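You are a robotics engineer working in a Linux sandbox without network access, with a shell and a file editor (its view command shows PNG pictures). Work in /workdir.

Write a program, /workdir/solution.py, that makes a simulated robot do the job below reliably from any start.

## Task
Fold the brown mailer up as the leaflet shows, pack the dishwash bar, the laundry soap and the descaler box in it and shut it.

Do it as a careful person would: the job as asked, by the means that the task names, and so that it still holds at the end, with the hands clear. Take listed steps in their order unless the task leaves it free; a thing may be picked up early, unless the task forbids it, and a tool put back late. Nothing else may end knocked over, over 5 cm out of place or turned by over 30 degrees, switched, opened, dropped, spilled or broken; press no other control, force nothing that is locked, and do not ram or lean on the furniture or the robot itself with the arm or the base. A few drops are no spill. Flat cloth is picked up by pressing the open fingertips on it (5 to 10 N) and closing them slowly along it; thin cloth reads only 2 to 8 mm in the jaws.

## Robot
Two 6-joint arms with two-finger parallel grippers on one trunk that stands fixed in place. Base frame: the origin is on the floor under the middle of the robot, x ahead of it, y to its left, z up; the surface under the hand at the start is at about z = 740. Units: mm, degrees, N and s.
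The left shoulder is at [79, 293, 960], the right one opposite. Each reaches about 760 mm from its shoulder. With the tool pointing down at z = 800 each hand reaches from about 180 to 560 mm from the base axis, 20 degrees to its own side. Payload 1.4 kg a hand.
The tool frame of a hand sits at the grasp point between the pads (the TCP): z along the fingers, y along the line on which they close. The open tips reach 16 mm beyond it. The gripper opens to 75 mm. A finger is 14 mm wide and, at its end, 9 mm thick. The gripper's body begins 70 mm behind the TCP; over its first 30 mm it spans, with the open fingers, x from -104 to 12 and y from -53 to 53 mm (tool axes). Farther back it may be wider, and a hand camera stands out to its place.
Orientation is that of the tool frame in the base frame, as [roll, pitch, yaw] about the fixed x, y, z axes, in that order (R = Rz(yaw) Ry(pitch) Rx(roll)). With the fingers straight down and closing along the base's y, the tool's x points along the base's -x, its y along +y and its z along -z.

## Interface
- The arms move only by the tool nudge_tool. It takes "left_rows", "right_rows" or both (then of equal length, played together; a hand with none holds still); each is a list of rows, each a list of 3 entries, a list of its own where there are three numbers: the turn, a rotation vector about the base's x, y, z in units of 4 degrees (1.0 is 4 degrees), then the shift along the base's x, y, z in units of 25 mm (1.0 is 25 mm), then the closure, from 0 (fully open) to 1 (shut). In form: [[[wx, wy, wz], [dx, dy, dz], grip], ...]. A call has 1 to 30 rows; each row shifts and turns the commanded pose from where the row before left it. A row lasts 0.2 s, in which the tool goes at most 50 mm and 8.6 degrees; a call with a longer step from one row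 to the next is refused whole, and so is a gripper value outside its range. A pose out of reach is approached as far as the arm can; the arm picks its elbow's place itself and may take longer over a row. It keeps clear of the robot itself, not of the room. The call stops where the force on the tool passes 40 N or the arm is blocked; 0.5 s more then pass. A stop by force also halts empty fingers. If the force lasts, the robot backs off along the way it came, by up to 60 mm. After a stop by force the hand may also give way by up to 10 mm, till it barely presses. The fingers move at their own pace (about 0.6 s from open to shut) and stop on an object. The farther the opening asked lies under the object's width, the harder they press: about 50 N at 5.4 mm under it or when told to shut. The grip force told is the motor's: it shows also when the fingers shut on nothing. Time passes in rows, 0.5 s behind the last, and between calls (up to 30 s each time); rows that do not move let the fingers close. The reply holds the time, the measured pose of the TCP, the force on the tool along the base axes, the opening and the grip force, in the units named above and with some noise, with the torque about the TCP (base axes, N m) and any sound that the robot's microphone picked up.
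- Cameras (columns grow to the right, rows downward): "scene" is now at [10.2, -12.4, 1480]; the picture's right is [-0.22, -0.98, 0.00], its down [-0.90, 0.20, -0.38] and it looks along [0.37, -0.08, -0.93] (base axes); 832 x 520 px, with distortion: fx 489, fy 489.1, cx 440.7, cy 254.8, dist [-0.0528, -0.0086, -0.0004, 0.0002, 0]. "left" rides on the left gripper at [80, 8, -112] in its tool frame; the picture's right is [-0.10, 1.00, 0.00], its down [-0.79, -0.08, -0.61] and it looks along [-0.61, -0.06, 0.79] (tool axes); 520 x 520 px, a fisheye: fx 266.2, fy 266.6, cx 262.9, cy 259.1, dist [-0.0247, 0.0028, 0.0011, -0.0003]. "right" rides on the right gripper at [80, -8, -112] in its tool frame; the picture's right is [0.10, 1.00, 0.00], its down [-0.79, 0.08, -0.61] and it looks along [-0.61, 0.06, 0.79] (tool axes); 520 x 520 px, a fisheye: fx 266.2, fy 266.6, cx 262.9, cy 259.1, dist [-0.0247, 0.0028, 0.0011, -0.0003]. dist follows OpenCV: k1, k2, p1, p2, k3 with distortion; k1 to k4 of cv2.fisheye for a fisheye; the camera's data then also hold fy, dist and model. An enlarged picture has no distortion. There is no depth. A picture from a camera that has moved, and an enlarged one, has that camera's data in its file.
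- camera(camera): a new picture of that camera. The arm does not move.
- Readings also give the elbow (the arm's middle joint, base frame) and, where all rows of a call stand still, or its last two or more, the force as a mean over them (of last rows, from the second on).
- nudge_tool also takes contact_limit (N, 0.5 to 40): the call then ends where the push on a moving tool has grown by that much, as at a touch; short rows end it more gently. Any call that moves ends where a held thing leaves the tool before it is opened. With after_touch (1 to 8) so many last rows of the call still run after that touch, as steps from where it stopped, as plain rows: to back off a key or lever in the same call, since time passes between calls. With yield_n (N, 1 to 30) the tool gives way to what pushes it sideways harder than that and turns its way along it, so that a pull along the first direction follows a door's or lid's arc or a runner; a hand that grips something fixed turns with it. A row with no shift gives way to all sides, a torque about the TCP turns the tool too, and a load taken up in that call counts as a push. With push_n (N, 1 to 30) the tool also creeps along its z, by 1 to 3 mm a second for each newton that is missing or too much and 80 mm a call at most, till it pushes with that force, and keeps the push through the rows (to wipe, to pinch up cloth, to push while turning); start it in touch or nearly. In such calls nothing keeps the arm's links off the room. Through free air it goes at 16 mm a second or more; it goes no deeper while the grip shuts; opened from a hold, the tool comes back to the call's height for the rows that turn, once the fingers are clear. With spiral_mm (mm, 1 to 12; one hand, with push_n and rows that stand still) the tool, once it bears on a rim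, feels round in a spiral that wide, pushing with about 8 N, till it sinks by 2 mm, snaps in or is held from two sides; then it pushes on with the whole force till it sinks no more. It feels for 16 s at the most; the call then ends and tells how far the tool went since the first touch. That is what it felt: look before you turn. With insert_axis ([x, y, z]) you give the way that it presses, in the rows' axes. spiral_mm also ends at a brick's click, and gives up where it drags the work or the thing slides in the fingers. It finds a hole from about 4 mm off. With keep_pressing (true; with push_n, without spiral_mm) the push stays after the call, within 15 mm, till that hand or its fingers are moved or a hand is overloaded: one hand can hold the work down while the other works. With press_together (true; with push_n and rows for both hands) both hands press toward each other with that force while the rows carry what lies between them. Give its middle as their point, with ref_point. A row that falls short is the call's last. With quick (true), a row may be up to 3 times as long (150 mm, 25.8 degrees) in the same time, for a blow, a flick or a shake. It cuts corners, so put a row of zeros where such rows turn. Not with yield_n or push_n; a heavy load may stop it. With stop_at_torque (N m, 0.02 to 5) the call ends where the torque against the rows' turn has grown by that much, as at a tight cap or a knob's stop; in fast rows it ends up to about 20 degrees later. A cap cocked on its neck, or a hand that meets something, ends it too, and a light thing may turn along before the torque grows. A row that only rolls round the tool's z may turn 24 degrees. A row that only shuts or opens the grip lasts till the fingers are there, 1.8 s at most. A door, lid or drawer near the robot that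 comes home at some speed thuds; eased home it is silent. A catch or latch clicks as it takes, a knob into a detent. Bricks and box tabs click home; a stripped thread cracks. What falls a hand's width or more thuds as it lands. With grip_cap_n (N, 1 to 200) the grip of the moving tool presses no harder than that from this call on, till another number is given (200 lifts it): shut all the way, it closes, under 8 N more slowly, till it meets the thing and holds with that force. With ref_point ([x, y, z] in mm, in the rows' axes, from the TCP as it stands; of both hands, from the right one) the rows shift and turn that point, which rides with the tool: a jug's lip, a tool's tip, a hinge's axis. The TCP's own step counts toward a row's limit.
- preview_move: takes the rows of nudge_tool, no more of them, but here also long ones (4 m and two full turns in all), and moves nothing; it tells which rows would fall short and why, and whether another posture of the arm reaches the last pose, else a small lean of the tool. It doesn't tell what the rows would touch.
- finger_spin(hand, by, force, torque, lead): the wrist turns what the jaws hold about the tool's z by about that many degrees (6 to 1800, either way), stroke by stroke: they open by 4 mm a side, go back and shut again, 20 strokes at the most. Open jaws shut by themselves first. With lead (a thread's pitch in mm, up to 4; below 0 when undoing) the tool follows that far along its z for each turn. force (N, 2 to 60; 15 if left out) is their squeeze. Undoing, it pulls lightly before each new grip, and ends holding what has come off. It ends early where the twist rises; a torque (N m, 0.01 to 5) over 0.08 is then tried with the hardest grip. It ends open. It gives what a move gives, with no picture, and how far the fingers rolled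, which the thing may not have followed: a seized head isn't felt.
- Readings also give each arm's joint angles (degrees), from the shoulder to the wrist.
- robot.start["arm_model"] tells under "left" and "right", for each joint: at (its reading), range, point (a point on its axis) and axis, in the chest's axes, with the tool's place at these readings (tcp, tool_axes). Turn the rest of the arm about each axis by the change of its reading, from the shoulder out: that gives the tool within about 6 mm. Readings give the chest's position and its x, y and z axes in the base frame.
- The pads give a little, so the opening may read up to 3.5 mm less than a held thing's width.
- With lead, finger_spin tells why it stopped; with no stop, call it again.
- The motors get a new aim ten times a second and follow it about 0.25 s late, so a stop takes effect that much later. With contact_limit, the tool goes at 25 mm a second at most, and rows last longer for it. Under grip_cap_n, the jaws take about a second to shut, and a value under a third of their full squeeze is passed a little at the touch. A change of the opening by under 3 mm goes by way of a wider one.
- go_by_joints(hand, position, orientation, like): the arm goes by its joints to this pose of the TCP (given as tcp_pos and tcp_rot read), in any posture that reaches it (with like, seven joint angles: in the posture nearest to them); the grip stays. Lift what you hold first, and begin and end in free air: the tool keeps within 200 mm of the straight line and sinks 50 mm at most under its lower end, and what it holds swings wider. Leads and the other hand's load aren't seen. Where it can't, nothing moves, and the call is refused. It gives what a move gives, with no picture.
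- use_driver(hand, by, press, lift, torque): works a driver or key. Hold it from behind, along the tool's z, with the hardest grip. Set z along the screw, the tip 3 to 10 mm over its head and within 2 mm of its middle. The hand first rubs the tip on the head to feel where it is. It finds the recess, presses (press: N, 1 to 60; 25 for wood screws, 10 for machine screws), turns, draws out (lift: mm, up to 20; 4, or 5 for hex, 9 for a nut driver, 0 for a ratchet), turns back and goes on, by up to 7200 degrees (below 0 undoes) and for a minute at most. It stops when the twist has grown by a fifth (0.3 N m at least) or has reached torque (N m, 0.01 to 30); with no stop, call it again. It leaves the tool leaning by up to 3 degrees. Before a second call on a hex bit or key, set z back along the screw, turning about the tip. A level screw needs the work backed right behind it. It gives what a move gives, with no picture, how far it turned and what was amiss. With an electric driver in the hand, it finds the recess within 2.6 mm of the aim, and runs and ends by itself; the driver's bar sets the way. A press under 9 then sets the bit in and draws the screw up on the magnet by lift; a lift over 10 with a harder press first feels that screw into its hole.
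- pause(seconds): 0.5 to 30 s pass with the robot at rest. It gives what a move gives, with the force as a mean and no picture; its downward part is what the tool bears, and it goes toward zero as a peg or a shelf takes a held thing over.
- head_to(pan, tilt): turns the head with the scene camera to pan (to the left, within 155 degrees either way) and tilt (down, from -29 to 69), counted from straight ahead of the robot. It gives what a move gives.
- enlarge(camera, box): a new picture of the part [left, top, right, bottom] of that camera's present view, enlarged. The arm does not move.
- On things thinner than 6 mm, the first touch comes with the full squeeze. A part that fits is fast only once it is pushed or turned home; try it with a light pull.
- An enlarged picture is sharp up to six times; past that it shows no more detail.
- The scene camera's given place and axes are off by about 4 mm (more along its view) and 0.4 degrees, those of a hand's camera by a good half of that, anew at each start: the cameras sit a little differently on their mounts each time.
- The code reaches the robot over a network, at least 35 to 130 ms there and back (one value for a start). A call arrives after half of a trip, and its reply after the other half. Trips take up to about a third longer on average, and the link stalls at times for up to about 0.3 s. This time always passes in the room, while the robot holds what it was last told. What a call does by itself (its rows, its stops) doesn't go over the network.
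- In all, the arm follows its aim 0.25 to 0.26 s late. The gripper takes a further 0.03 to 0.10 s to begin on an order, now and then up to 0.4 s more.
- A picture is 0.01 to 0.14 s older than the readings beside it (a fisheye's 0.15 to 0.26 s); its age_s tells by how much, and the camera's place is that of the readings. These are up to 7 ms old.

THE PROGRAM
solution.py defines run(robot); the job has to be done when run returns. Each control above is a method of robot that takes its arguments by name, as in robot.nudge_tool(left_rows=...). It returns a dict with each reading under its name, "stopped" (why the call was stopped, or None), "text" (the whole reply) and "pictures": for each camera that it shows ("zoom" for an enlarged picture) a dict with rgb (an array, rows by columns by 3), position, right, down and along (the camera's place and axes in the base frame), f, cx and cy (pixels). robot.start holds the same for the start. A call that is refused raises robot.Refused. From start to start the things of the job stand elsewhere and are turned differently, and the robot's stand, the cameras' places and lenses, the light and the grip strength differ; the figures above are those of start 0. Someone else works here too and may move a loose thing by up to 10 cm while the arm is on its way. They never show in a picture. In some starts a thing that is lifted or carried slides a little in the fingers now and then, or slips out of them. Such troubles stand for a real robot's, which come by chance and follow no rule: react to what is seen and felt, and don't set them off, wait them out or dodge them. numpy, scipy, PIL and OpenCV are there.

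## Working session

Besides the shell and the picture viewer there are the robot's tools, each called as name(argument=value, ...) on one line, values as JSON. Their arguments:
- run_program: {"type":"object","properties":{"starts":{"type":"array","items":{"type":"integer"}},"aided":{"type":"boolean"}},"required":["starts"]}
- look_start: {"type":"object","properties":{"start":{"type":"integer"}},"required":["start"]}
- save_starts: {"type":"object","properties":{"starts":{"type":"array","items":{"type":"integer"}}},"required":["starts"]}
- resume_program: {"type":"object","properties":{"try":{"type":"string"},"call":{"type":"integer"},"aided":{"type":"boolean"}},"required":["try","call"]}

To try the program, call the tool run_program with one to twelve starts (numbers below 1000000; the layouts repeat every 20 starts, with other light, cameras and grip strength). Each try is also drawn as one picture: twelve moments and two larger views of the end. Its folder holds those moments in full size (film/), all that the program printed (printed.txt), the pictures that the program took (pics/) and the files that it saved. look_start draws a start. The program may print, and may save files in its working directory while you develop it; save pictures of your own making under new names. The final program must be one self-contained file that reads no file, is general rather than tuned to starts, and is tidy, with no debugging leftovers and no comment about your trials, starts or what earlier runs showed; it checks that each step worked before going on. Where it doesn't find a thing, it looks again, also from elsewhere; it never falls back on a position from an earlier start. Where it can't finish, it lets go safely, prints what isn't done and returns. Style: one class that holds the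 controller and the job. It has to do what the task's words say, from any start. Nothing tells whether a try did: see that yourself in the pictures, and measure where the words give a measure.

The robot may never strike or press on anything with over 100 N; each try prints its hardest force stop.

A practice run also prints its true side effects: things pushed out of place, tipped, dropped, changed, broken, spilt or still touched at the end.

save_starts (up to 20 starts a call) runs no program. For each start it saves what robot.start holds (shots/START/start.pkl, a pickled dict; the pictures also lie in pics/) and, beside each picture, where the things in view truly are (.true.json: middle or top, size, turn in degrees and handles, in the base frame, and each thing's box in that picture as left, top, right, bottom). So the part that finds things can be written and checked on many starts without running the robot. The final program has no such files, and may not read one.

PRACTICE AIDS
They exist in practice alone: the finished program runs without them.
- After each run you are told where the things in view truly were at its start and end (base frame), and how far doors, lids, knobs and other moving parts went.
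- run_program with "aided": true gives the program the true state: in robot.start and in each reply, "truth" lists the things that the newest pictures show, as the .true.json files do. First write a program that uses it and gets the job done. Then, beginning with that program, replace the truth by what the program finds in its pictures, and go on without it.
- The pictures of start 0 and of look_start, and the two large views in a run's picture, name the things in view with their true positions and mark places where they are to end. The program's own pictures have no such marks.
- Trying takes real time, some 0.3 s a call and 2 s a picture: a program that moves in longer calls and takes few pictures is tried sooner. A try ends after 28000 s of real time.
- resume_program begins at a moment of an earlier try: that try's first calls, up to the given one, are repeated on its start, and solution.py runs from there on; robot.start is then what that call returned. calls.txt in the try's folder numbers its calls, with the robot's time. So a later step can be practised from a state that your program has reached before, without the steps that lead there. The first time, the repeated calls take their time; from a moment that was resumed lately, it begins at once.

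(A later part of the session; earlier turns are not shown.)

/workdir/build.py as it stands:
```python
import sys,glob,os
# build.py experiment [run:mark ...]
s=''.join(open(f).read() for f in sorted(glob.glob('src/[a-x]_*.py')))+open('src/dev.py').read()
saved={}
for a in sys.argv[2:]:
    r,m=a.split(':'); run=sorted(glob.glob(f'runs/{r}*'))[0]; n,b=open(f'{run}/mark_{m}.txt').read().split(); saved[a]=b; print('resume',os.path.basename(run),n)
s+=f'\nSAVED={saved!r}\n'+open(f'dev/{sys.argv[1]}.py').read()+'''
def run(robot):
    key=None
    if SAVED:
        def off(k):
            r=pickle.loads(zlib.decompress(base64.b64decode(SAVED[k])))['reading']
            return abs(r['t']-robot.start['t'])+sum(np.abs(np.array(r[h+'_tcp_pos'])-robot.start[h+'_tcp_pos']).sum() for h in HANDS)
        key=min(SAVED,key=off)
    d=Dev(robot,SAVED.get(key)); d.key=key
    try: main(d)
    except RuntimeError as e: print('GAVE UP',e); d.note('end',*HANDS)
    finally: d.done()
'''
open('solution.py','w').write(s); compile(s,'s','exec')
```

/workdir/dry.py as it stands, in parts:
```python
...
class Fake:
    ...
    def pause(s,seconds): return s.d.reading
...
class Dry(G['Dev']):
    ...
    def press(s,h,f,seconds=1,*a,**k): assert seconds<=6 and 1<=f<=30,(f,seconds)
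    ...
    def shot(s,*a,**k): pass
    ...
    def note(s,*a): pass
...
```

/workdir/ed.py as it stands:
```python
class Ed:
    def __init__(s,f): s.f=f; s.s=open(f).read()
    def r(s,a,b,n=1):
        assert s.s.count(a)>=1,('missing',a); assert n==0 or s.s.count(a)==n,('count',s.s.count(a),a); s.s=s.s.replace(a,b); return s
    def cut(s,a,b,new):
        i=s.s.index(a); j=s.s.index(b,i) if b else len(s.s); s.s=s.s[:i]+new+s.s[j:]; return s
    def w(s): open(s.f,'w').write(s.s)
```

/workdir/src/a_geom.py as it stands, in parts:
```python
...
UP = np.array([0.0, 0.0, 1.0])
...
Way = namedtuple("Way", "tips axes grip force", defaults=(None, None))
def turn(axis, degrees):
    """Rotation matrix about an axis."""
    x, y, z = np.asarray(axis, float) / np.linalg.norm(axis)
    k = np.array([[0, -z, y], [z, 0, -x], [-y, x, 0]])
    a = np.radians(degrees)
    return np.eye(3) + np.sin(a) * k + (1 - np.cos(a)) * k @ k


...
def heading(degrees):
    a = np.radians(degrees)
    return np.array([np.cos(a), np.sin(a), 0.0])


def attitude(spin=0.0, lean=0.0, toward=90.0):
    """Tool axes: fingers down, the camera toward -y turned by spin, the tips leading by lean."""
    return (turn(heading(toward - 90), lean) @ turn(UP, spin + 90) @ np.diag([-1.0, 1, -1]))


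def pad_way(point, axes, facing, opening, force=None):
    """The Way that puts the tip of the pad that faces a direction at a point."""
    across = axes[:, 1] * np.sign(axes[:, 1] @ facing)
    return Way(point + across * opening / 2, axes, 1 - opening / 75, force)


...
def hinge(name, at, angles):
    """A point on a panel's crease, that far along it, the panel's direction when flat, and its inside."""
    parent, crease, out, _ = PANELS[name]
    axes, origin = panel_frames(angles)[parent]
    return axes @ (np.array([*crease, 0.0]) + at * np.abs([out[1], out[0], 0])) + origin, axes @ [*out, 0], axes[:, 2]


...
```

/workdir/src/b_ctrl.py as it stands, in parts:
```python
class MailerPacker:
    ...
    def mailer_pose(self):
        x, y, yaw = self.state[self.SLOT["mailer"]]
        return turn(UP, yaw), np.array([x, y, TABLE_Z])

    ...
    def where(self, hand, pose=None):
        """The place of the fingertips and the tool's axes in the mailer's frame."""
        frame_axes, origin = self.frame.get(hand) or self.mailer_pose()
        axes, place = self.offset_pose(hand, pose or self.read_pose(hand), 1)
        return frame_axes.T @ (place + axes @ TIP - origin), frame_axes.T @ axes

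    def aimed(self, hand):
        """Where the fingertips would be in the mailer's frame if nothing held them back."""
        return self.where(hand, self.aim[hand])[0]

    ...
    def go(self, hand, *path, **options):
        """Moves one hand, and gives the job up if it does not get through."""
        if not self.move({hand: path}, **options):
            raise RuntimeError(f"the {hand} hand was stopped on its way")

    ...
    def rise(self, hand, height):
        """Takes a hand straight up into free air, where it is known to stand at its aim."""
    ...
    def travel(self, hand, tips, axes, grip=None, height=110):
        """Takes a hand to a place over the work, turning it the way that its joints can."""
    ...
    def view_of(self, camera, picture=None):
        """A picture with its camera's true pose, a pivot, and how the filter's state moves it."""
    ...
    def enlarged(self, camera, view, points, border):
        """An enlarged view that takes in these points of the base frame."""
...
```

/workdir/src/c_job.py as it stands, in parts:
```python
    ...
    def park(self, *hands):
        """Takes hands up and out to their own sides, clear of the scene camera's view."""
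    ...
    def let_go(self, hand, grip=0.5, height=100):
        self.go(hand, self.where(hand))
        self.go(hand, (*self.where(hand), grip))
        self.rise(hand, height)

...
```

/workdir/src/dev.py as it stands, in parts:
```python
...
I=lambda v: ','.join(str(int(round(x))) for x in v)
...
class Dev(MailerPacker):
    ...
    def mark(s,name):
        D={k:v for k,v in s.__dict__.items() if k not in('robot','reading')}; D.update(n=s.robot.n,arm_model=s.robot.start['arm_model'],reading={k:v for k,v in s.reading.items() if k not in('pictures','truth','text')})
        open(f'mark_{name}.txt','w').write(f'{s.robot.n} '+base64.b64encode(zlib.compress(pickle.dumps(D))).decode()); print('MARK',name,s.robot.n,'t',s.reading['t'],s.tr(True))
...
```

resume_program(try="094_start14", call=267, aided=true)

```text
start 14: the program ran to its end; ended at 484 s after 14 calls; force stops 0; side effects: parcel left back ear is still touched; picture: runs/096_start14/film.png
truly, at the start (base frame, mm): brown mailer middle [324.0, -141.0, 741.0], turned -85.0 degrees; dishwash bar middle [511.0, 231.0, 752.0], turned 101.0 degrees; brown mailer inside top [328.0, -141.0, 743.0], turned -85.0 degrees; laundry soap middle [428.0, 210.0, 752.0], turned 104.0 degrees; descaler box middle [346.0, 190.0, 752.0], turned 107.0 degrees; brown mailer left outer wall middle [312.0, -2.0, 741.0], turned to 0.0 degrees (shut 90.0, open 0.0); brown mailer back wall middle [422.0, -132.0, 741.0], turned to -0.0 degrees (shut 90.0, open 0.0); brown mailer front wall middle [227.0, -150.0, 741.0], turned to 0.0 degrees (shut 90.0, open 0.0); brown mailer left wall top middle [309.0, 33.0, 741.0], turned to 0.0 degrees (shut 90.0, open 0.0); brown mailer left back ear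 middle [409.0, 2.0, 741.0], turned to 0.0 degrees (shut 90.0, open 0.0); brown mailer left front ear middle [216.0, -15.0, 741.0], turned to -0.0 degrees (shut 90.0, open 0.0); bath cleaner card middle [246.0, 574.0, 778.0], turned -90.0 degrees; shelf divider middle [310.0, 397.0, 775.0], turned 0.0 degrees; brown mailer left inner wall middle [306.0, 67.0, 741.0], turned to 0.0 degrees (shut 90.0, open 0.0); shelf divider middle [360.0, 397.0, 775.0], turned 0.0 degrees; brown mailer right outer wall middle [336.0, -280.0, 741.0], turned to 0.0 degrees (shut 90.0, open 0.0)
truly, at the end (base frame, mm): brown mailer middle [372.0, -144.0, 742.0], turned -104.0 degrees; dishwash bar middle [511.0, 231.0, 752.0], turned 101.0 degrees; brown mailer inside top [376.0, -145.0, 743.0], turned -104.0 degrees; laundry soap middle [428.0, 210.0, 752.0], turned 104.0 degrees; descaler box middle [346.0, 190.0, 752.0], turned 107.0 degrees; brown mailer left back ear middle [432.0, -51.0, 771.0], turned to 90.8 degrees (shut 90.0, open 0.0); brown mailer left front ear middle [359.0, -32.0, 774.0], turned to 88.8 degrees (shut 90.0, open 0.0); brown mailer left outer wall middle [406.0, -8.0, 742.0], turned to 0.5 degrees (shut 90.0, open 0.0); brown mailer left wall top middle [414.0, 26.0, 742.0], turned to 0.1 degrees (shut 90.0, open 0.0); brown mailer back wall middle [436.0, -160.0, 773.0], turned to 91.7 degrees (shut 90.0, open 0.0); brown mailer left inner wall middle [422.0, 59.0, 742.0], turned to -0.0 degrees (shut 90.0, open 0.0); brown mailer left lid wing middle [517.0, -82.0, 839.0], turned to 95.1 degrees (shut 90.0, open 0.0); brown mailer front wall middle [305.0, -127.0, 773.0], turned to 84.6 degrees (shut 90.0, open 0.0); brown mailer lid middle [497.0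, -175.0, 816.0], turned to -81.7 degrees (shut 90.0, open 0.0); brown mailer right front ear middle [308.0, -238.0, 774.0], turned to 86.8 degrees (shut 90.0, open 0.0); brown mailer right inner wall middle [344.0, -256.0, 805.0], turned to 63.7 degrees (shut 90.0, open 0.0)
truly, parts that move: brown mailer left outer wall turns from 90 (shut) to 0 (open) degrees: 0 at the start, 0 to 0.5 on the way, 0.5 at the end; brown mailer back wall turns from 90 (shut) to 0 (open) degrees: -0 at the start, -0 to 91.7 on the way, 91.7 at the end; brown mailer front wall turns from 90 (shut) to 0 (open) degrees: 0 at the start, 0 to 84.7 on the way, 84.6 at the end; brown mailer left wall top turns from 90 (shut) to 0 (open) degrees: 0 at the start, 0 to 0.1 on the way, 0.1 at the end; brown mailer left back ear turns from 90 (shut) to 0 (open) degrees: 0 at the start, 0 to 90.8 on the way, 90.8 at the end; brown mailer left front ear turns from 90 (shut) to 0 (open) degrees: -0 at the start, -0 to 88.8 on the way, 88.8 at the end; brown mailer left inner wall turns from 90 (shut) to 0 (open) degrees: 0 at the start, 0 to 0 on the way, -0 at the end; brown mailer right outer wall turns from 90 (shut) to 0 (open) degrees: 0 at the start, 0 to 90 on the way, 51.5 at the end
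269 open r:103,-11,18 lag0,0,0 F0,1,0 w13.2 rwt=69 M=(372,-145,-104,0)
270 up r:103,-10,53 lag0,1,-1 F0,0,-1 w13.2 riw=109
271 pinch r:103,-11,53 lag0,1,-1 F-2,1,0 w8.4 riw=111
MARK shallow 271 t 469.5 row=90 riw=111 rfe=90 lbe=90 rwt=69 lfe=89 bw=91 llw=95 M=(372,-145,-104,0)
272 push r:103,-10,52 lag0,-9,5 F1,-2,11 w8.4 
273 press 7.0 r:103,-11,50 lag0,-10,10 F-1,0,28 w8.4 
274 lean r:104,-12,50 lag0,-11,10 F-1,1,26 w8.7 riw=110 rwt=68
275 lean r:103,-13,50 lag0,-12,10 F1,1,27 w10.0 riw=108 rwt=66
276 lean r:102,-12,50 lag-1,-11,10 F4,2,27 w11.8 row=89 riw=104 rwt=63
278 open r:100,-11,53 lag-1,1,1 F1,1,0 w37.9 row=81 riw=68 rfe=88 rwt=55
281 up r:342,-26,246 lag-3,0,1 F-2,-3,-1 w37.9 row=52 riw=64 rfe=87 lbe=91 rwt=51 bw=92 fw=85 l=-82 M=(372,-144,-104,0)
```

```bash
cd /workdir && cat > dev/x2.py <<'E'
def main(d):
    hand='right'
    d.shot((100,-25,3),55)
    d.go(hand,d.where(hand)); p,ax=d.where(hand)
    d.let_go('left'); d.note('l',hand)
    d.travel('left',np.array([-70,-35,90.]),attitude(-90),0.); d.note('l',hand)
    v=d.view_of('left'); R,t=d.mailer_pose()
    def z(): d.enlarged('left',v,[R@[100,-60,20]+t,R@[100,10,0]+t],8)
    z()
    d.go(hand,(p,ax,.78)); d.note('open',hand); z()
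    d.reading=d.robot.pause(seconds=20); d.go(hand,(p,ax,.78)); d.note('wait',hand)
E
python3 build.py x2 094_start14:full; python3 dry.py 25 2>&1 | tail -3
```

```text
resume 094_start14 267
    r=getattr(s.r,k)(**kw); s.n+=1; s.eat(r); s.log.append((s.n,k,{a:b for a,b in r.items() if a not in('pictures','arm_model')}))
      ~~~~~~~^^^^^^^
AttributeError: 'Fake' object has no attribute 'camera'
```

resume_program(try="094_start14", call=267, aided=true)

```text
start 14: the program ran to its end; ended at 474 s after 8 calls; force stops 0; side effects: parcel lid is still touched; parcel right dust is still touched; parcel right side is still touched; parcel right inner is still touched; picture: runs/097_start14/film.png
truly, at the start (base frame, mm): brown mailer middle [324.0, -141.0, 741.0], turned -85.0 degrees; dishwash bar middle [511.0, 231.0, 752.0], turned 101.0 degrees; brown mailer inside top [328.0, -141.0, 743.0], turned -85.0 degrees; laundry soap middle [428.0, 210.0, 752.0], turned 104.0 degrees; descaler box middle [346.0, 190.0, 752.0], turned 107.0 degrees; brown mailer left outer wall middle [312.0, -2.0, 741.0], turned to 0.0 degrees (shut 90.0, open 0.0); brown mailer back wall middle [422.0, -132.0, 741.0], turned to -0.0 degrees (shut 90.0, open 0.0); brown mailer front wall middle [227.0, -150.0, 741.0], turned to 0.0 degrees (shut 90.0, open 0.0); brown mailer left wall top middle [309.0, 33.0, 741.0], turned to 0.0 degrees (shut 90.0, open 0.0); brown mailer left back ear middle [409.0, 2.0, 741.0], turned to 0.0 degrees (shut 90.0, open 0.0); brown mailer left front ear middle [216.0, -15.0, 741.0], turned to -0.0 degrees (shut 90.0, open 0.0); bath cleaner card middle [246.0, 574.0, 778.0], turned -90.0 degrees; shelf divider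 middle [310.0, 397.0, 775.0], turned 0.0 degrees; brown mailer left inner wall middle [306.0, 67.0, 741.0], turned to 0.0 degrees (shut 90.0, open 0.0); shelf divider middle [360.0, 397.0, 775.0], turned 0.0 degrees; brown mailer right outer wall middle [336.0, -280.0, 741.0], turned to 0.0 degrees (shut 90.0, open 0.0)
truly, at the end (base frame, mm): brown mailer middle [373.0, -145.0, 744.0], turned -103.0 degrees; dishwash bar middle [511.0, 231.0, 752.0], turned 101.0 degrees; brown mailer inside top [377.0, -146.0, 745.0], turned -103.0 degrees; laundry soap middle [428.0, 210.0, 752.0], turned 104.0 degrees; brown mailer right outer wall middle [348.0, -251.0, 773.0], turned to 90.0 degrees (shut 90.0, open 0.0); brown mailer right inner wall middle [349.0, -244.0, 776.0], turned to 110.0 degrees (shut 90.0, open 0.0); brown mailer right front ear middle [310.0, -238.0, 775.0], turned to 89.6 degrees (shut 90.0, open 0.0); brown mailer right wall top middle [348.0, -248.0, 806.0], turned to 70.1 degrees (shut 90.0, open 0.0); brown mailer left front ear middle [359.0, -33.0, 778.0], turned to 88.8 degrees (shut 90.0, open 0.0); brown mailer front wall middle [305.0, -129.0, 775.0], turned to 84.7 degrees (shut 90.0, open 0.0); brown mailer left back ear middle [432.0, -51.0, 775.0], turned to 89.6 degrees (shut 90.0, open 0.0); brown mailer back wall middle [437.0, -160.0, 775.0], turned to 91.2 degrees (shut 90.0, open 0.0); brown mailer left outer wall middle [405.0, -8.0, 746.0], turned to 0.4 degrees (shut 90.0, open 0.0); brown mailer right lid wing middle [474.0, -274.0, 836.0], turned to 80.3 degrees (shut 90.0, open 0.0); brown mailer left wall top middle [413.0, 25.0, 747.0], turned to 0.1 degrees (shut 90.0, open 0.0); brown mailer left lid wing middle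 [519.0, -84.0, 840.0], turned to 95.1 degrees (shut 90.0, open 0.0)
truly, parts that move: brown mailer left outer wall turns from 90 (shut) to 0 (open) degrees: 0 at the start, 0 to 0.4 on the way, 0.4 at the end; brown mailer back wall turns from 90 (shut) to 0 (open) degrees: -0 at the start, -0 to 91.3 on the way, 91.2 at the end; brown mailer front wall turns from 90 (shut) to 0 (open) degrees: 0 at the start, 0 to 84.7 on the way, 84.7 at the end; brown mailer left wall top turns from 90 (shut) to 0 (open) degrees: 0 at the start, 0 to 0.1 on the way, 0.1 at the end; brown mailer left back ear turns from 90 (shut) to 0 (open) degrees: 0 at the start, 0 to 90.3 on the way, 89.6 at the end; brown mailer left front ear turns from 90 (shut) to 0 (open) degrees: -0 at the start, -0 to 88.8 on the way, 88.8 at the end; brown mailer left inner wall turns from 90 (shut) to 0 (open) degrees: 0 at the start, 0 to 0 on the way, 0 at the end; brown mailer right outer wall turns from 90 (shut) to 0 (open) degrees: 0 at the start, 0 to 90 on the way, 90 at the end
273 l r:103,-11,18 lag2,1,1 F0,0,0 w8.5 M=(372,-145,-103,1)
   SHORT 275 left hand out of reach, approached as far as the arm can: row 15 (row 15: the arm would meet the other arm; short by 20.0 mm and 0.0 degrees)
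GAVE UP the left hand was stopped on its way
275 end l:-71,-33,113 lag0,0,0 F-3,-3,0 w74.8 r:102,-11,18 lag1,0,1 F0,1,3 w8.5 rlw=80 M=(373,-145,-103,1)
```

```bash
cd /workdir && python3 -c "
from PIL import Image; import glob
F=sorted(glob.glob('runs/097*/pics/*zoom*.png'))[-3:]; print(F); I=[Image.open(f) for f in F]; print([i.size for i in I])
a=I[0].crop((216,0,616,520)); W=Image.new('RGB',(400+1040,520)); W.paste(a,(0,0)); W.paste(I[1],(400,0)); W.paste(I[2],(920,0)); W.save('tmp/m.png')"
```

```text
['runs/097_start14/pics/314_zoom.png']
[(832, 518)]Traceback (most recent call last):
  File "<string>", line 4, in <module>
    a=I[0].crop((216,0,616,520)); W=Image.new('RGB',(400+1040,520)); W.paste(a,(0,0)); W.paste(I[1],(400,0)); W.paste(I[2],(920,0)); W.save('tmp/m.png')
                                                                                               ~^^^
IndexError: list index out of range
```

View /workdir/tmp/m.png

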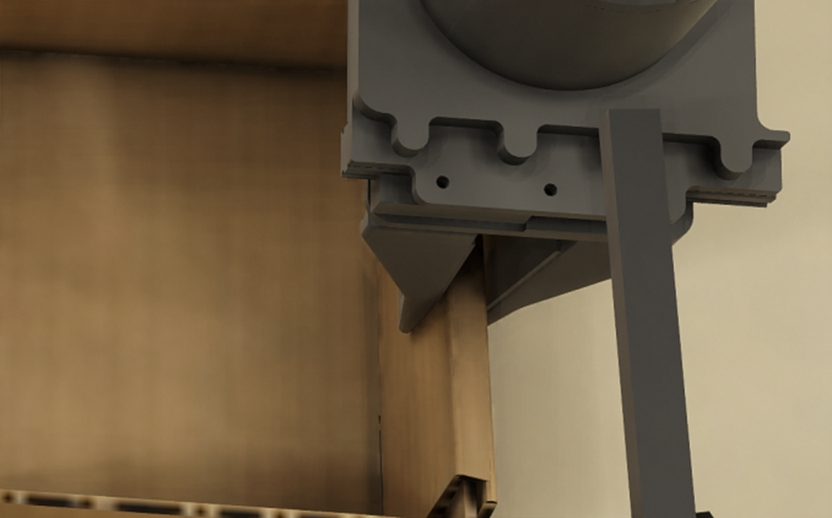

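```bash
cd /workdir && python3 -c "
from PIL import Image; import glob,numpy as np
a=Image.open('runs/097_start14/pics/314_zoom.png').crop((216,60,616,518)); a=Image.fromarray((255*(np.array(a)/255.)**.65).astype('uint8')); a.resize((600,687),Image.LANCZOS).save('tmp/m.png')"
```

```text
(no output)
```

View /workdir/tmp/m.png

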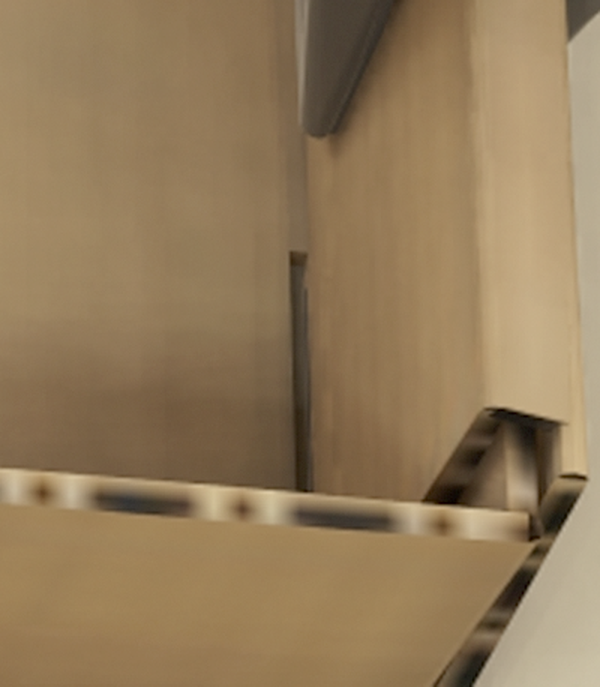

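```bash
cd /workdir && cat > dev/x2.py <<'E'
def main(d):
    hand='right'; root,out,up=hinge('right outer',-10,d.angles)
    p,ax=d.where(hand)
    def way(lean,z,gap,force=None):
        c,s,_=heading(lean)
        return pad_way(np.array([*(p+4.5*out)[:2],z]),turn(np.cross(UP,out),lean)@ax,-out,9*c+(68-z)*s+gap,force)
    d.go(hand,way(0,p[2],9),way(8,38,8),way(24,48,6),way(40,51,4,-2*out),way(40,45,0,-15*UP-3*out),step=30); d.note('corner',hand)
    d.press(hand,25,1.)
    d.go(hand,d.where(hand)); d.note('ease',hand)
    d.go(hand,(*d.where(hand),.4)); d.note('open',hand)
    d.rise(hand,100); d.park(hand); d.reading=d.robot.pause(seconds=10); d.let_go('left'); d.park('left'); d.note('up',hand)
E
python3 build.py x2 094_start14:full; python3 dry.py 25 2>&1 | tail -3
```

```text
resume 094_start14 267
dry 094_start14:full
```

resume_program(try="094_start14", call=267, aided=true)

```text
start 14: the program ran to its end; ended at 494 s after 13 calls; force stops 0; side effects: none; picture: runs/098_start14/film.png
truly, at the start (base frame, mm): brown mailer middle [324.0, -141.0, 741.0], turned -85.0 degrees; dishwash bar middle [511.0, 231.0, 752.0], turned 101.0 degrees; brown mailer inside top [328.0, -141.0, 743.0], turned -85.0 degrees; laundry soap middle [428.0, 210.0, 752.0], turned 104.0 degrees; descaler box middle [346.0, 190.0, 752.0], turned 107.0 degrees; brown mailer left outer wall middle [312.0, -2.0, 741.0], turned to 0.0 degrees (shut 90.0, open 0.0); brown mailer back wall middle [422.0, -132.0, 741.0], turned to -0.0 degrees (shut 90.0, open 0.0); brown mailer front wall middle [227.0, -150.0, 741.0], turned to 0.0 degrees (shut 90.0, open 0.0); brown mailer left wall top middle [309.0, 33.0, 741.0], turned to 0.0 degrees (shut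 90.0, open 0.0); brown mailer left back ear middle [409.0, 2.0, 741.0], turned to 0.0 degrees (shut 90.0, open 0.0); brown mailer left front ear middle [216.0, -15.0, 741.0], turned to -0.0 degrees (shut 90.0, open 0.0); bath cleaner card middle [246.0, 574.0, 778.0], turned -90.0 degrees; shelf divider middle [310.0, 397.0, 775.0], turned 0.0 degrees; brown mailer left inner wall middle [306.0, 67.0, 741.0], turned to 0.0 degrees (shut 90.0, open 0.0); shelf divider middle [360.0, 397.0, 775.0], turned 0.0 degrees; brown mailer right outer wall middle [336.0, -280.0, 741.0], turned to 0.0 degrees (shut 90.0, open 0.0)
truly, at the end (base frame, mm): brown mailer middle [372.0, -144.0, 741.0], turned -104.0 degrees; dishwash bar middle [511.0, 231.0, 752.0], turned 101.0 degrees; brown mailer inside top [376.0, -145.0, 743.0], turned -104.0 degrees; laundry soap middle [428.0, 210.0, 752.0], turned 104.0 degrees; descaler box middle [346.0, 190.0, 752.0], turned 107.0 degrees; bath cleaner card middle [246.0, 574.0, 778.0], turned -90.0 degrees; shelf divider middle [310.0, 397.0, 775.0], turned 0.0 degrees; shelf divider middle [360.0, 397.0, 775.0], turned 0.0 degrees; shelf divider middle [410.0, 397.0, 775.0], turned 0.0 degrees; brown mailer right wall top middle [337.0, -287.0, 794.0], turned to 51.7 degrees (shut 90.0, open 0.0); floor wash card middle [246.0, 686.0, 778.0], turned -90.0 degrees; brown mailer right inner wall middle [344.0, -257.0, 805.0], turned to 61.9 degrees (shut 90.0, open 0.0); divider holder middle [410.0, 397.0, 750.0], turned -90.0 degrees; shelf divider middle [460.0, 397.0, 775.0], turned 0.0 degrees; brown mailer right outer wall middle [342.0, -269.0, 766.0], turned to 51.2 degrees (shut 90.0, open 0.0); brown mailer right front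 ear middle [308.0, -238.0, 774.0], turned to 87.4 degrees (shut 90.0, open 0.0)
truly, parts that move: brown mailer left outer wall turns from 90 (shut) to 0 (open) degrees: 0 at the start, 0 to 0.4 on the way, 0.4 at the end; brown mailer back wall turns from 90 (shut) to 0 (open) degrees: -0 at the start, -0 to 91.6 on the way, 77.7 at the end; brown mailer front wall turns from 90 (shut) to 0 (open) degrees: 0 at the start, 0 to 84.7 on the way, 84.7 at the end; brown mailer left wall top turns from 90 (shut) to 0 (open) degrees: 0 at the start, 0 to 0.1 on the way, 0.1 at the end; brown mailer left back ear turns from 90 (shut) to 0 (open) degrees: 0 at the start, 0 to 90.6 on the way, 90.5 at the end; brown mailer left front ear turns from 90 (shut) to 0 (open) degrees: -0 at the start, -0 to 88.8 on the way, 88.8 at the end; brown mailer left inner wall turns from 90 (shut) to 0 (open) degrees: 0 at the start, 0 to 0 on the way, -0 at the end; brown mailer right outer wall turns from 90 (shut) to 0 (open) degrees: 0 at the start, 0 to 89.9 on the way, 51.2 at the end
268 corner r:102,-9,47 lag-9,-5,11 F-2,-2,6 w23.1 riw=109 lbe=91 rwt=69
269 press 13.3 r:99,-11,44 lag-13,-7,21 F9,0,27 w24.3 
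270 ease r:98,-11,47 lag0,0,3 F-1,-2,1 w24.3 riw=107 rwt=70
271 open r:99,-11,48 lag1,0,1 F0,0,-1 w45.6 
280 up r:346,-26,246 lag1,1,1 F0,0,0 w45.6 row=51 riw=62 rfe=87 lbe=90 rwt=52 bw=78 fw=85 l=-81 rlw=82
```

```bash
cd /workdir && python3 - <<'E'
from ed import Ed
Ed('dev/x2.py').r("    p,ax=d.where(hand)\n","""    p,ax=d.where(hand)
    def fine(t): print(t,[d.a('right '+n) for n in('outer wall','wall top','inner wall')],d.reading['right_gripper_width'])
    for cap in (12,6,3):
        d.go(hand,(p,ax,1.),(p,ax,1.),grip_cap_n=cap); fine(cap)
    d.mark('eased')
""").r("step=30); d.note('corner',hand)","step=30,grip_cap_n=200); d.note('corner',hand); fine('c')").r("d.note('ease',hand)","d.note('ease',hand); fine('e')").w()
E
python3 build.py x2 094_start14:full
```

```text
resume 094_start14 267
```

resume_program(try="094_start14", call=267, aided=true)

```text
start 14: the program ran to its end; ended at 497 s after 16 calls; force stops 0; side effects: none; picture: runs/099_start14/film.png
truly, at the start (base frame, mm): brown mailer middle [324.0, -141.0, 741.0], turned -85.0 degrees; dishwash bar middle [511.0, 231.0, 752.0], turned 101.0 degrees; brown mailer inside top [328.0, -141.0, 743.0], turned -85.0 degrees; laundry soap middle [428.0, 210.0, 752.0], turned 104.0 degrees; descaler box middle [346.0, 190.0, 752.0], turned 107.0 degrees; brown mailer left outer wall middle [312.0, -2.0, 741.0], turned to 0.0 degrees (shut 90.0, open 0.0); brown mailer back wall middle [422.0, -132.0, 741.0], turned to -0.0 degrees (shut 90.0, open 0.0); brown mailer front wall middle [227.0, -150.0, 741.0], turned to 0.0 degrees (shut 90.0, open 0.0); brown mailer left wall top middle [309.0, 33.0, 741.0], turned to 0.0 degrees (shut 90.0, open 0.0); brown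 mailer left back ear middle [409.0, 2.0, 741.0], turned to 0.0 degrees (shut 90.0, open 0.0); brown mailer left front ear middle [216.0, -15.0, 741.0], turned to -0.0 degrees (shut 90.0, open 0.0); bath cleaner card middle [246.0, 574.0, 778.0], turned -90.0 degrees; shelf divider middle [310.0, 397.0, 775.0], turned 0.0 degrees; brown mailer left inner wall middle [306.0, 67.0, 741.0], turned to 0.0 degrees (shut 90.0, open 0.0); shelf divider middle [360.0, 397.0, 775.0], turned 0.0 degrees; brown mailer right outer wall middle [336.0, -280.0, 741.0], turned to 0.0 degrees (shut 90.0, open 0.0)
truly, at the end (base frame, mm): brown mailer middle [372.0, -144.0, 741.0], turned -104.0 degrees; dishwash bar middle [511.0, 231.0, 752.0], turned 101.0 degrees; brown mailer inside top [376.0, -145.0, 743.0], turned -104.0 degrees; laundry soap middle [428.0, 210.0, 752.0], turned 104.0 degrees; descaler box middle [346.0, 190.0, 752.0], turned 107.0 degrees; bath cleaner card middle [246.0, 574.0, 778.0], turned -90.0 degrees; shelf divider middle [310.0, 397.0, 775.0], turned 0.0 degrees; shelf divider middle [360.0, 397.0, 775.0], turned 0.0 degrees; shelf divider middle [410.0, 397.0, 775.0], turned 0.0 degrees; brown mailer right wall top middle [336.0, -286.0, 794.0], turned to 51.1 degrees (shut 90.0, open 0.0); floor wash card middle [246.0, 686.0, 778.0], turned -90.0 degrees; brown mailer right inner wall middle [343.0, -256.0, 805.0], turned to 62.8 degrees (shut 90.0, open 0.0); divider holder middle [410.0, 397.0, 750.0], turned -90.0 degrees; shelf divider middle [460.0, 397.0, 775.0], turned 0.0 degrees; brown mailer right outer wall middle [340.0, -268.0, 766.0], turned to 51.1 degrees (shut 90.0, open 0.0); brown mailer right front ear middle [307.0, -237.0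, 774.0], turned to 88.0 degrees (shut 90.0, open 0.0)
truly, parts that move: brown mailer left outer wall turns from 90 (shut) to 0 (open) degrees: 0 at the start, 0 to 0.9 on the way, 0.8 at the end; brown mailer back wall turns from 90 (shut) to 0 (open) degrees: -0 at the start, -0 to 92 on the way, 78.1 at the end; brown mailer front wall turns from 90 (shut) to 0 (open) degrees: 0 at the start, 0 to 84.7 on the way, 84.6 at the end; brown mailer left wall top turns from 90 (shut) to 0 (open) degrees: 0 at the start, 0 to 0.1 on the way, 0.1 at the end; brown mailer left back ear turns from 90 (shut) to 0 (open) degrees: 0 at the start, 0 to 91.3 on the way, 91.3 at the end; brown mailer left front ear turns from 90 (shut) to 0 (open) degrees: -0 at the start, -0 to 88.8 on the way, 88.8 at the end; brown mailer left inner wall turns from 90 (shut) to 0 (open) degrees: 0 at the start, 0 to 0 on the way, -0 at the end; brown mailer right outer wall turns from 90 (shut) to 0 (open) degrees: 0 at the start, 0 to 90 on the way, 51.1 at the end
12 [90.0, 69.8, 110.1] 9.1
6 [90.0, 69.9, 109.9] 9.4
3 [90.0, 69.9, 109.9] 9.5
MARK eased 270 t 468.0 row=90 riw=110 rfe=90 lbe=90 rwt=70 lfe=89 bw=91 llw=95 M=(373,-145,-103,0)
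271 corner r:102,-10,47 lag-10,-5,12 F0,-1,7 w22.4 riw=109 rwt=69 M=(372,-145,-104,0)
c [89.9, 69.3, 109.4] 22.4
272 press 11.9 r:99,-12,44 lag-12,-8,20 F10,1,25 w23.8 
273 ease r:98,-12,47 lag-1,1,3 F6,0,6 w24.0 riw=105 rwt=70 M=(372,-144,-104,0)
e [89.6, 69.8, 104.9] 24.0
274 open r:98,-12,48 lag0,0,1 F1,0,-1 w44.9 row=78 riw=64 rfe=88 rwt=52
283 up r:343,-27,247 lag-2,0,2 F0,0,-1 w44.8 row=51 riw=63 lbe=91 rwt=51 low=1 bw=78 fw=85 l=-80 rlw=82
```

```bash
cd /workdir && cat > dev/x2.py <<'E'
def main(d):
    hand='right'; root,out,up=hinge('right outer',-10,d.angles)
    p,ax=d.where(hand)
    def fine(t): print(t,[d.a('right '+n) for n in('outer wall','wall top','inner wall')],d.reading['right_gripper_width'],'z',I(d.where(hand)[0]),'F',d.reading['right_contact_force'][2])
    p[1]=-28; p[2]=42
    d.go(hand,(p,ax,1.),step=10); fine('up')
    for cap,z in ((3,38),(6,33),(6,28),(12,22),(12,17),(20,10),(20,5)):
        d.go(hand,(d.aimed(hand),ax,1.),(d.aimed(hand),ax,1.),grip_cap_n=cap)
        p[2]=z; d.go(hand,Way(p,ax,1.,-cap*.7*UP),step=4); fine(cap)
    d.mark('wiped')
    d.go(hand,d.where(hand)); d.go(hand,(*d.where(hand),.5),grip_cap_n=200); fine('open')
    d.reading=d.robot.pause(seconds=10); d.go(hand,d.where(hand)); fine('wait')
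E
python3 build.py x2 099_start14:eased
```

```text
resume 099_start14 270
```

resume_program(try="099_start14", call=270, aided=true)

```text
start 14: the program ran to its end; ended at 499 s after 19 calls; force stops 0; side effects: parcel left back ear is still touched; parcel right inner is still touched; picture: runs/100_start14/film.png
truly, at the start (base frame, mm): brown mailer middle [324.0, -141.0, 741.0], turned -85.0 degrees; dishwash bar middle [511.0, 231.0, 752.0], turned 101.0 degrees; brown mailer inside top [328.0, -141.0, 743.0], turned -85.0 degrees; laundry soap middle [428.0, 210.0, 752.0], turned 104.0 degrees; descaler box middle [346.0, 190.0, 752.0], turned 107.0 degrees; brown mailer left outer wall middle [312.0, -2.0, 741.0], turned to 0.0 degrees (shut 90.0, open 0.0); brown mailer back wall middle [422.0, -132.0, 741.0], turned to -0.0 degrees (shut 90.0, open 0.0); brown mailer front wall middle [227.0, -150.0, 741.0], turned to 0.0 degrees (shut 90.0, open 0.0); brown mailer left wall top middle [309.0, 33.0, 741.0], turned to 0.0 degrees (shut 90.0, open 0.0); brown mailer left back ear middle [409.0, 2.0, 741.0], turned to 0.0 degrees (shut 90.0, open 0.0); brown mailer left front ear middle [216.0, -15.0, 741.0], turned to -0.0 degrees (shut 90.0, open 0.0); bath cleaner card middle [246.0, 574.0, 778.0], turned -90.0 degrees; shelf divider middle [310.0, 397.0, 775.0], turned 0.0 degrees; brown mailer left inner wall middle [306.0, 67.0, 741.0], turned to 0.0 degrees (shut 90.0, open 0.0); shelf divider middle [360.0, 397.0, 775.0], turned 0.0 degrees; brown mailer right outer wall middle [336.0, -280.0, 741.0], turned to 0.0 degrees (shut 90.0, open 0.0)
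truly, at the end (base frame, mm): brown mailer middle [368.0, -151.0, 742.0], turned -105.0 degrees; dishwash bar middle [511.0, 231.0, 752.0], turned 101.0 degrees; brown mailer inside top [372.0, -152.0, 743.0], turned -105.0 degrees; laundry soap middle [428.0, 210.0, 752.0], turned 104.0 degrees; descaler box middle [346.0, 190.0, 752.0], turned 107.0 degrees; brown mailer right outer wall middle [340.0, -256.0, 774.0], turned to 88.8 degrees (shut 90.0, open 0.0); brown mailer right inner wall middle [344.0, -242.0, 778.0], turned to 95.3 degrees (shut 90.0, open 0.0); brown mailer right front ear middle [303.0, -242.0, 775.0], turned to 89.6 degrees (shut 90.0, open 0.0); brown mailer left back ear middle [430.0, -58.0, 771.0], turned to 89.6 degrees (shut 90.0, open 0.0); brown mailer right wall top middle [341.0, -253.0, 806.0], turned to 69.0 degrees (shut 90.0, open 0.0); brown mailer left front ear middle [357.0, -38.0, 774.0], turned to 88.8 degrees (shut 90.0, open 0.0); brown mailer left outer wall middle [404.0, -15.0, 742.0], turned to 0.7 degrees (shut 90.0, open 0.0); brown mailer left wall top middle [413.0, 18.0, 742.0], turned to 0.1 degrees (shut 90.0, open 0.0); brown mailer left inner wall middle [421.0, 52.0, 743.0], turned to -0.0 degrees (shut 90.0, open 0.0); brown mailer front wall middle [301.0, -133.0, 773.0], turned to 84.7 degrees (shut 90.0, open 0.0); brown mailer back wall middle [432.0, -167.0, 773.0], turned to 91.4 degrees (shut 90.0, open 0.0)
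truly, parts that move: brown mailer left outer wall turns from 90 (shut) to 0 (open) degrees: 0 at the start, 0 to 5.5 on the way, 0.7 at the end; brown mailer back wall turns from 90 (shut) to 0 (open) degrees: -0 at the start, -0 to 91.4 on the way, 91.4 at the end; brown mailer front wall turns from 90 (shut) to 0 (open) degrees: 0 at the start, 0 to 84.7 on the way, 84.7 at the end; brown mailer left wall top turns from 90 (shut) to 0 (open) degrees: 0 at the start, 0 to 0.1 on the way, 0.1 at the end; brown mailer left back ear turns from 90 (shut) to 0 (open) degrees: 0 at the start, 0 to 93.5 on the way, 89.6 at the end; brown mailer left front ear turns from 90 (shut) to 0 (open) degrees: -0 at the start, -0 to 88.8 on the way, 88.8 at the end; brown mailer left inner wall turns from 90 (shut) to 0 (open) degrees: 0 at the start, 0 to 0 on the way, -0 at the end; brown mailer right outer wall turns from 90 (shut) to 0 (open) degrees: 0 at the start, 0 to 90 on the way, 88.8 at the end
up [89.9, 69.8, 109.2] 13.9 z 104,-22,39 F -8.2
3 [89.9, 69.8, 109.2] 13.5 z 104,-22,36 F -4.0
6 [89.9, 70.2, 109.4] 9.9 z 107,-21,29 F -4.7
6 [89.9, 70.6, 109.5] 9.1 z 108,-20,26 F -1.9
12 [90.0, 70.5, 109.5] 9.1 z 107,-21,20 F 3.1
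12 [90.0, 69.9, 110.1] 9.1 z 107,-19,19 F 18.4
20 [90.0, 69.9, 110.2] 9.2 z 109,-23,14 F 30.7
20 [90.0, 69.9, 110.1] 9.3 z 109,-25,10 F 30.1
MARK wiped 285 t 485.0 row=90 riw=110 rfe=90 lbe=90 rwt=70 lfe=89 low=1 bw=91 llw=95 fw=85 M=(367,-151,-105,0)
open [89.2, 69.0, 96.6] 37.1 z 109,-21,15 F -0.2
wait [88.8, 69.0, 95.3] 37.1 z 108,-20,15 F -0.7
```

```bash
cd /workdir && cat > dev/x2.py <<'E'
def main(d):
    hand='right'; root,out,up=hinge('right outer',-10,d.angles)
    d.go(hand,d.where(hand))
    p,ax=d.where(hand)
    def fine(t): print(t,[d.a('right '+n) for n in('outer wall','wall top','inner wall')],d.reading['right_gripper_width'],'z',I(d.where(hand)[0]),'F',d.reading['right_contact_force'][2])
    p[2]=61
    d.go(hand,(d.where(hand)[0],ax,.82),(p,ax),step=25); fine('up')
    d.go(hand,Way(p,ax,1.,-2*out),grip_cap_n=15); fine('shut')
    for f in (12,20,26,30,34):
        d.go(hand,Way(p,ax,1.,-2*out-f*UP),step=4); fine(f)
    d.mark('wiped')
    def way(lean,z,gap,force=None):
        c,s,_=heading(lean)
        return pad_way(np.array([*(p+4.5*out)[:2],z]),turn(np.cross(UP,out),lean)@ax,-out,9*c+(68-z)*s+gap,force)
    d.go(hand,d.where(hand))
    d.go(hand,way(0,52,9),way(24,50,6),way(40,51,4,-2*out),way(40,45,0,-15*UP-3*out),step=30,grip_cap_n=200); fine('c')
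    d.press(hand,25,1.)
    d.go(hand,d.where(hand)); fine('e')
    d.go(hand,(*d.where(hand),.4)); fine('open')
E
python3 build.py x2 094_start14:full
```

```text
resume 094_start14 267
```

resume_program(try="094_start14", call=267, aided=true)

```text
start 14: the program ran to its end; ended at 481 s after 13 calls; force stops 0; side effects: parcel left back ear is still touched; parcel right side is still touched; parcel right inner is still touched; picture: runs/101_start14/film.png
truly, at the start (base frame, mm): brown mailer middle [324.0, -141.0, 741.0], turned -85.0 degrees; dishwash bar middle [511.0, 231.0, 752.0], turned 101.0 degrees; brown mailer inside top [328.0, -141.0, 743.0], turned -85.0 degrees; laundry soap middle [428.0, 210.0, 752.0], turned 104.0 degrees; descaler box middle [346.0, 190.0, 752.0], turned 107.0 degrees; brown mailer left outer wall middle [312.0, -2.0, 741.0], turned to 0.0 degrees (shut 90.0, open 0.0); brown mailer back wall middle [422.0, -132.0, 741.0], turned to -0.0 degrees (shut 90.0, open 0.0); brown mailer front wall middle [227.0, -150.0, 741.0], turned to 0.0 degrees (shut 90.0, open 0.0); brown mailer left wall top middle [309.0, 33.0, 741.0], turned to 0.0 degrees (shut 90.0, open 0.0); brown mailer left back ear middle [409.0, 2.0, 741.0], turned to 0.0 degrees (shut 90.0, open 0.0); brown mailer left front ear middle [216.0, -15.0, 741.0], turned to -0.0 degrees (shut 90.0, open 0.0); bath cleaner card middle [246.0, 574.0, 778.0], turned -90.0 degrees; shelf divider middle [310.0, 397.0, 775.0], turned 0.0 degrees; brown mailer left inner wall middle [306.0, 67.0, 741.0], turned to 0.0 degrees (shut 90.0, open 0.0); shelf divider middle [360.0, 397.0, 775.0], turned 0.0 degrees; brown mailer right outer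 wall middle [336.0, -280.0, 741.0], turned to 0.0 degrees (shut 90.0, open 0.0)
truly, at the end (base frame, mm): brown mailer middle [372.0, -144.0, 742.0], turned -104.0 degrees; dishwash bar middle [511.0, 231.0, 752.0], turned 101.0 degrees; brown mailer inside top [376.0, -145.0, 743.0], turned -104.0 degrees; laundry soap middle [428.0, 210.0, 752.0], turned 104.0 degrees; descaler box middle [346.0, 190.0, 752.0], turned 107.0 degrees; brown mailer right wall top middle [343.0, -264.0, 805.0], turned to 51.7 degrees (shut 90.0, open 0.0); brown mailer right inner wall middle [351.0, -232.0, 802.0], turned to 65.0 degrees (shut 90.0, open 0.0); brown mailer right outer wall middle [345.0, -258.0, 772.0], turned to 74.7 degrees (shut 90.0, open 0.0); brown mailer left back ear middle [432.0, -51.0, 771.0], turned to 90.4 degrees (shut 90.0, open 0.0); brown mailer right front ear middle [309.0, -238.0, 774.0], turned to 87.3 degrees (shut 90.0, open 0.0); brown mailer left front ear middle [359.0, -33.0, 774.0], turned to 88.8 degrees (shut 90.0, open 0.0); brown mailer left outer wall middle [405.0, -8.0, 742.0], turned to 0.4 degrees (shut 90.0, open 0.0); brown mailer left wall top middle [414.0, 25.0, 742.0], turned to 0.1 degrees (shut 90.0, open 0.0); brown mailer back wall middle [436.0, -160.0, 773.0], turned to 91.5 degrees (shut 90.0, open 0.0); brown mailer left inner wall middle [422.0, 59.0, 742.0], turned to -0.0 degrees (shut 90.0, open 0.0); brown mailer left lid wing middle [518.0, -82.0, 839.0], turned to 95.1 degrees (shut 90.0, open 0.0)
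truly, parts that move: brown mailer left outer wall turns from 90 (shut) to 0 (open) degrees: 0 at the start, 0 to 0.4 on the way, 0.4 at the end; brown mailer back wall turns from 90 (shut) to 0 (open) degrees: -0 at the start, -0 to 91.5 on the way, 91.5 at the end; brown mailer front wall turns from 90 (shut) to 0 (open) degrees: 0 at the start, 0 to 84.7 on the way, 84.7 at the end; brown mailer left wall top turns from 90 (shut) to 0 (open) degrees: 0 at the start, 0 to 0.1 on the way, 0.1 at the end; brown mailer left back ear turns from 90 (shut) to 0 (open) degrees: 0 at the start, 0 to 90.4 on the way, 90.4 at the end; brown mailer left front ear turns from 90 (shut) to 0 (open) degrees: -0 at the start, -0 to 88.8 on the way, 88.8 at the end; brown mailer left inner wall turns from 90 (shut) to 0 (open) degrees: 0 at the start, 0 to 0 on the way, -0 at the end; brown mailer right outer wall turns from 90 (shut) to 0 (open) degrees: 0 at the start, 0 to 90 on the way, 74.7 at the end
up [89.9, 69.3, 109.5] 13.3 z 104,-11,60 F -0.8
shut [90.0, 68.6, 111.3] 8.4 z 101,-11,61 F 1.5
12 [90.0, 68.5, 111.5] 8.4 z 101,-11,60 F 8.8
20 [90.0, 68.4, 111.5] 8.4 z 101,-11,59 F 14.4
26 [90.0, 68.5, 111.5] 8.4 z 102,-11,59 F 19.1
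30 [90.0, 68.5, 111.5] 8.4 z 102,-11,59 F 21.4
34 [90.0, 68.5, 111.5] 8.4 z 102,-10,58 F 24.9
MARK wiped 275 t 473.0 row=90 riw=112 rfe=90 lbe=90 rwt=68 lfe=89 bw=91 llw=95 M=(373,-144,-104,0)
c [86.7, 62.7, 81.3] 23.4 z 104,-9,46 F 7.8
278 press 11.3 r:101,-12,44 lag-12,-8,19 F9,2,25 w23.9 row=87 riw=80 rfe=89 rwt=65 M=(372,-144,-104,0)
e [86.7, 65.4, 77.6] 24.2 z 100,-11,47 F 5.2
open [74.7, 51.7, 65.0] 45.3 z 101,-11,47 F 1.2
```

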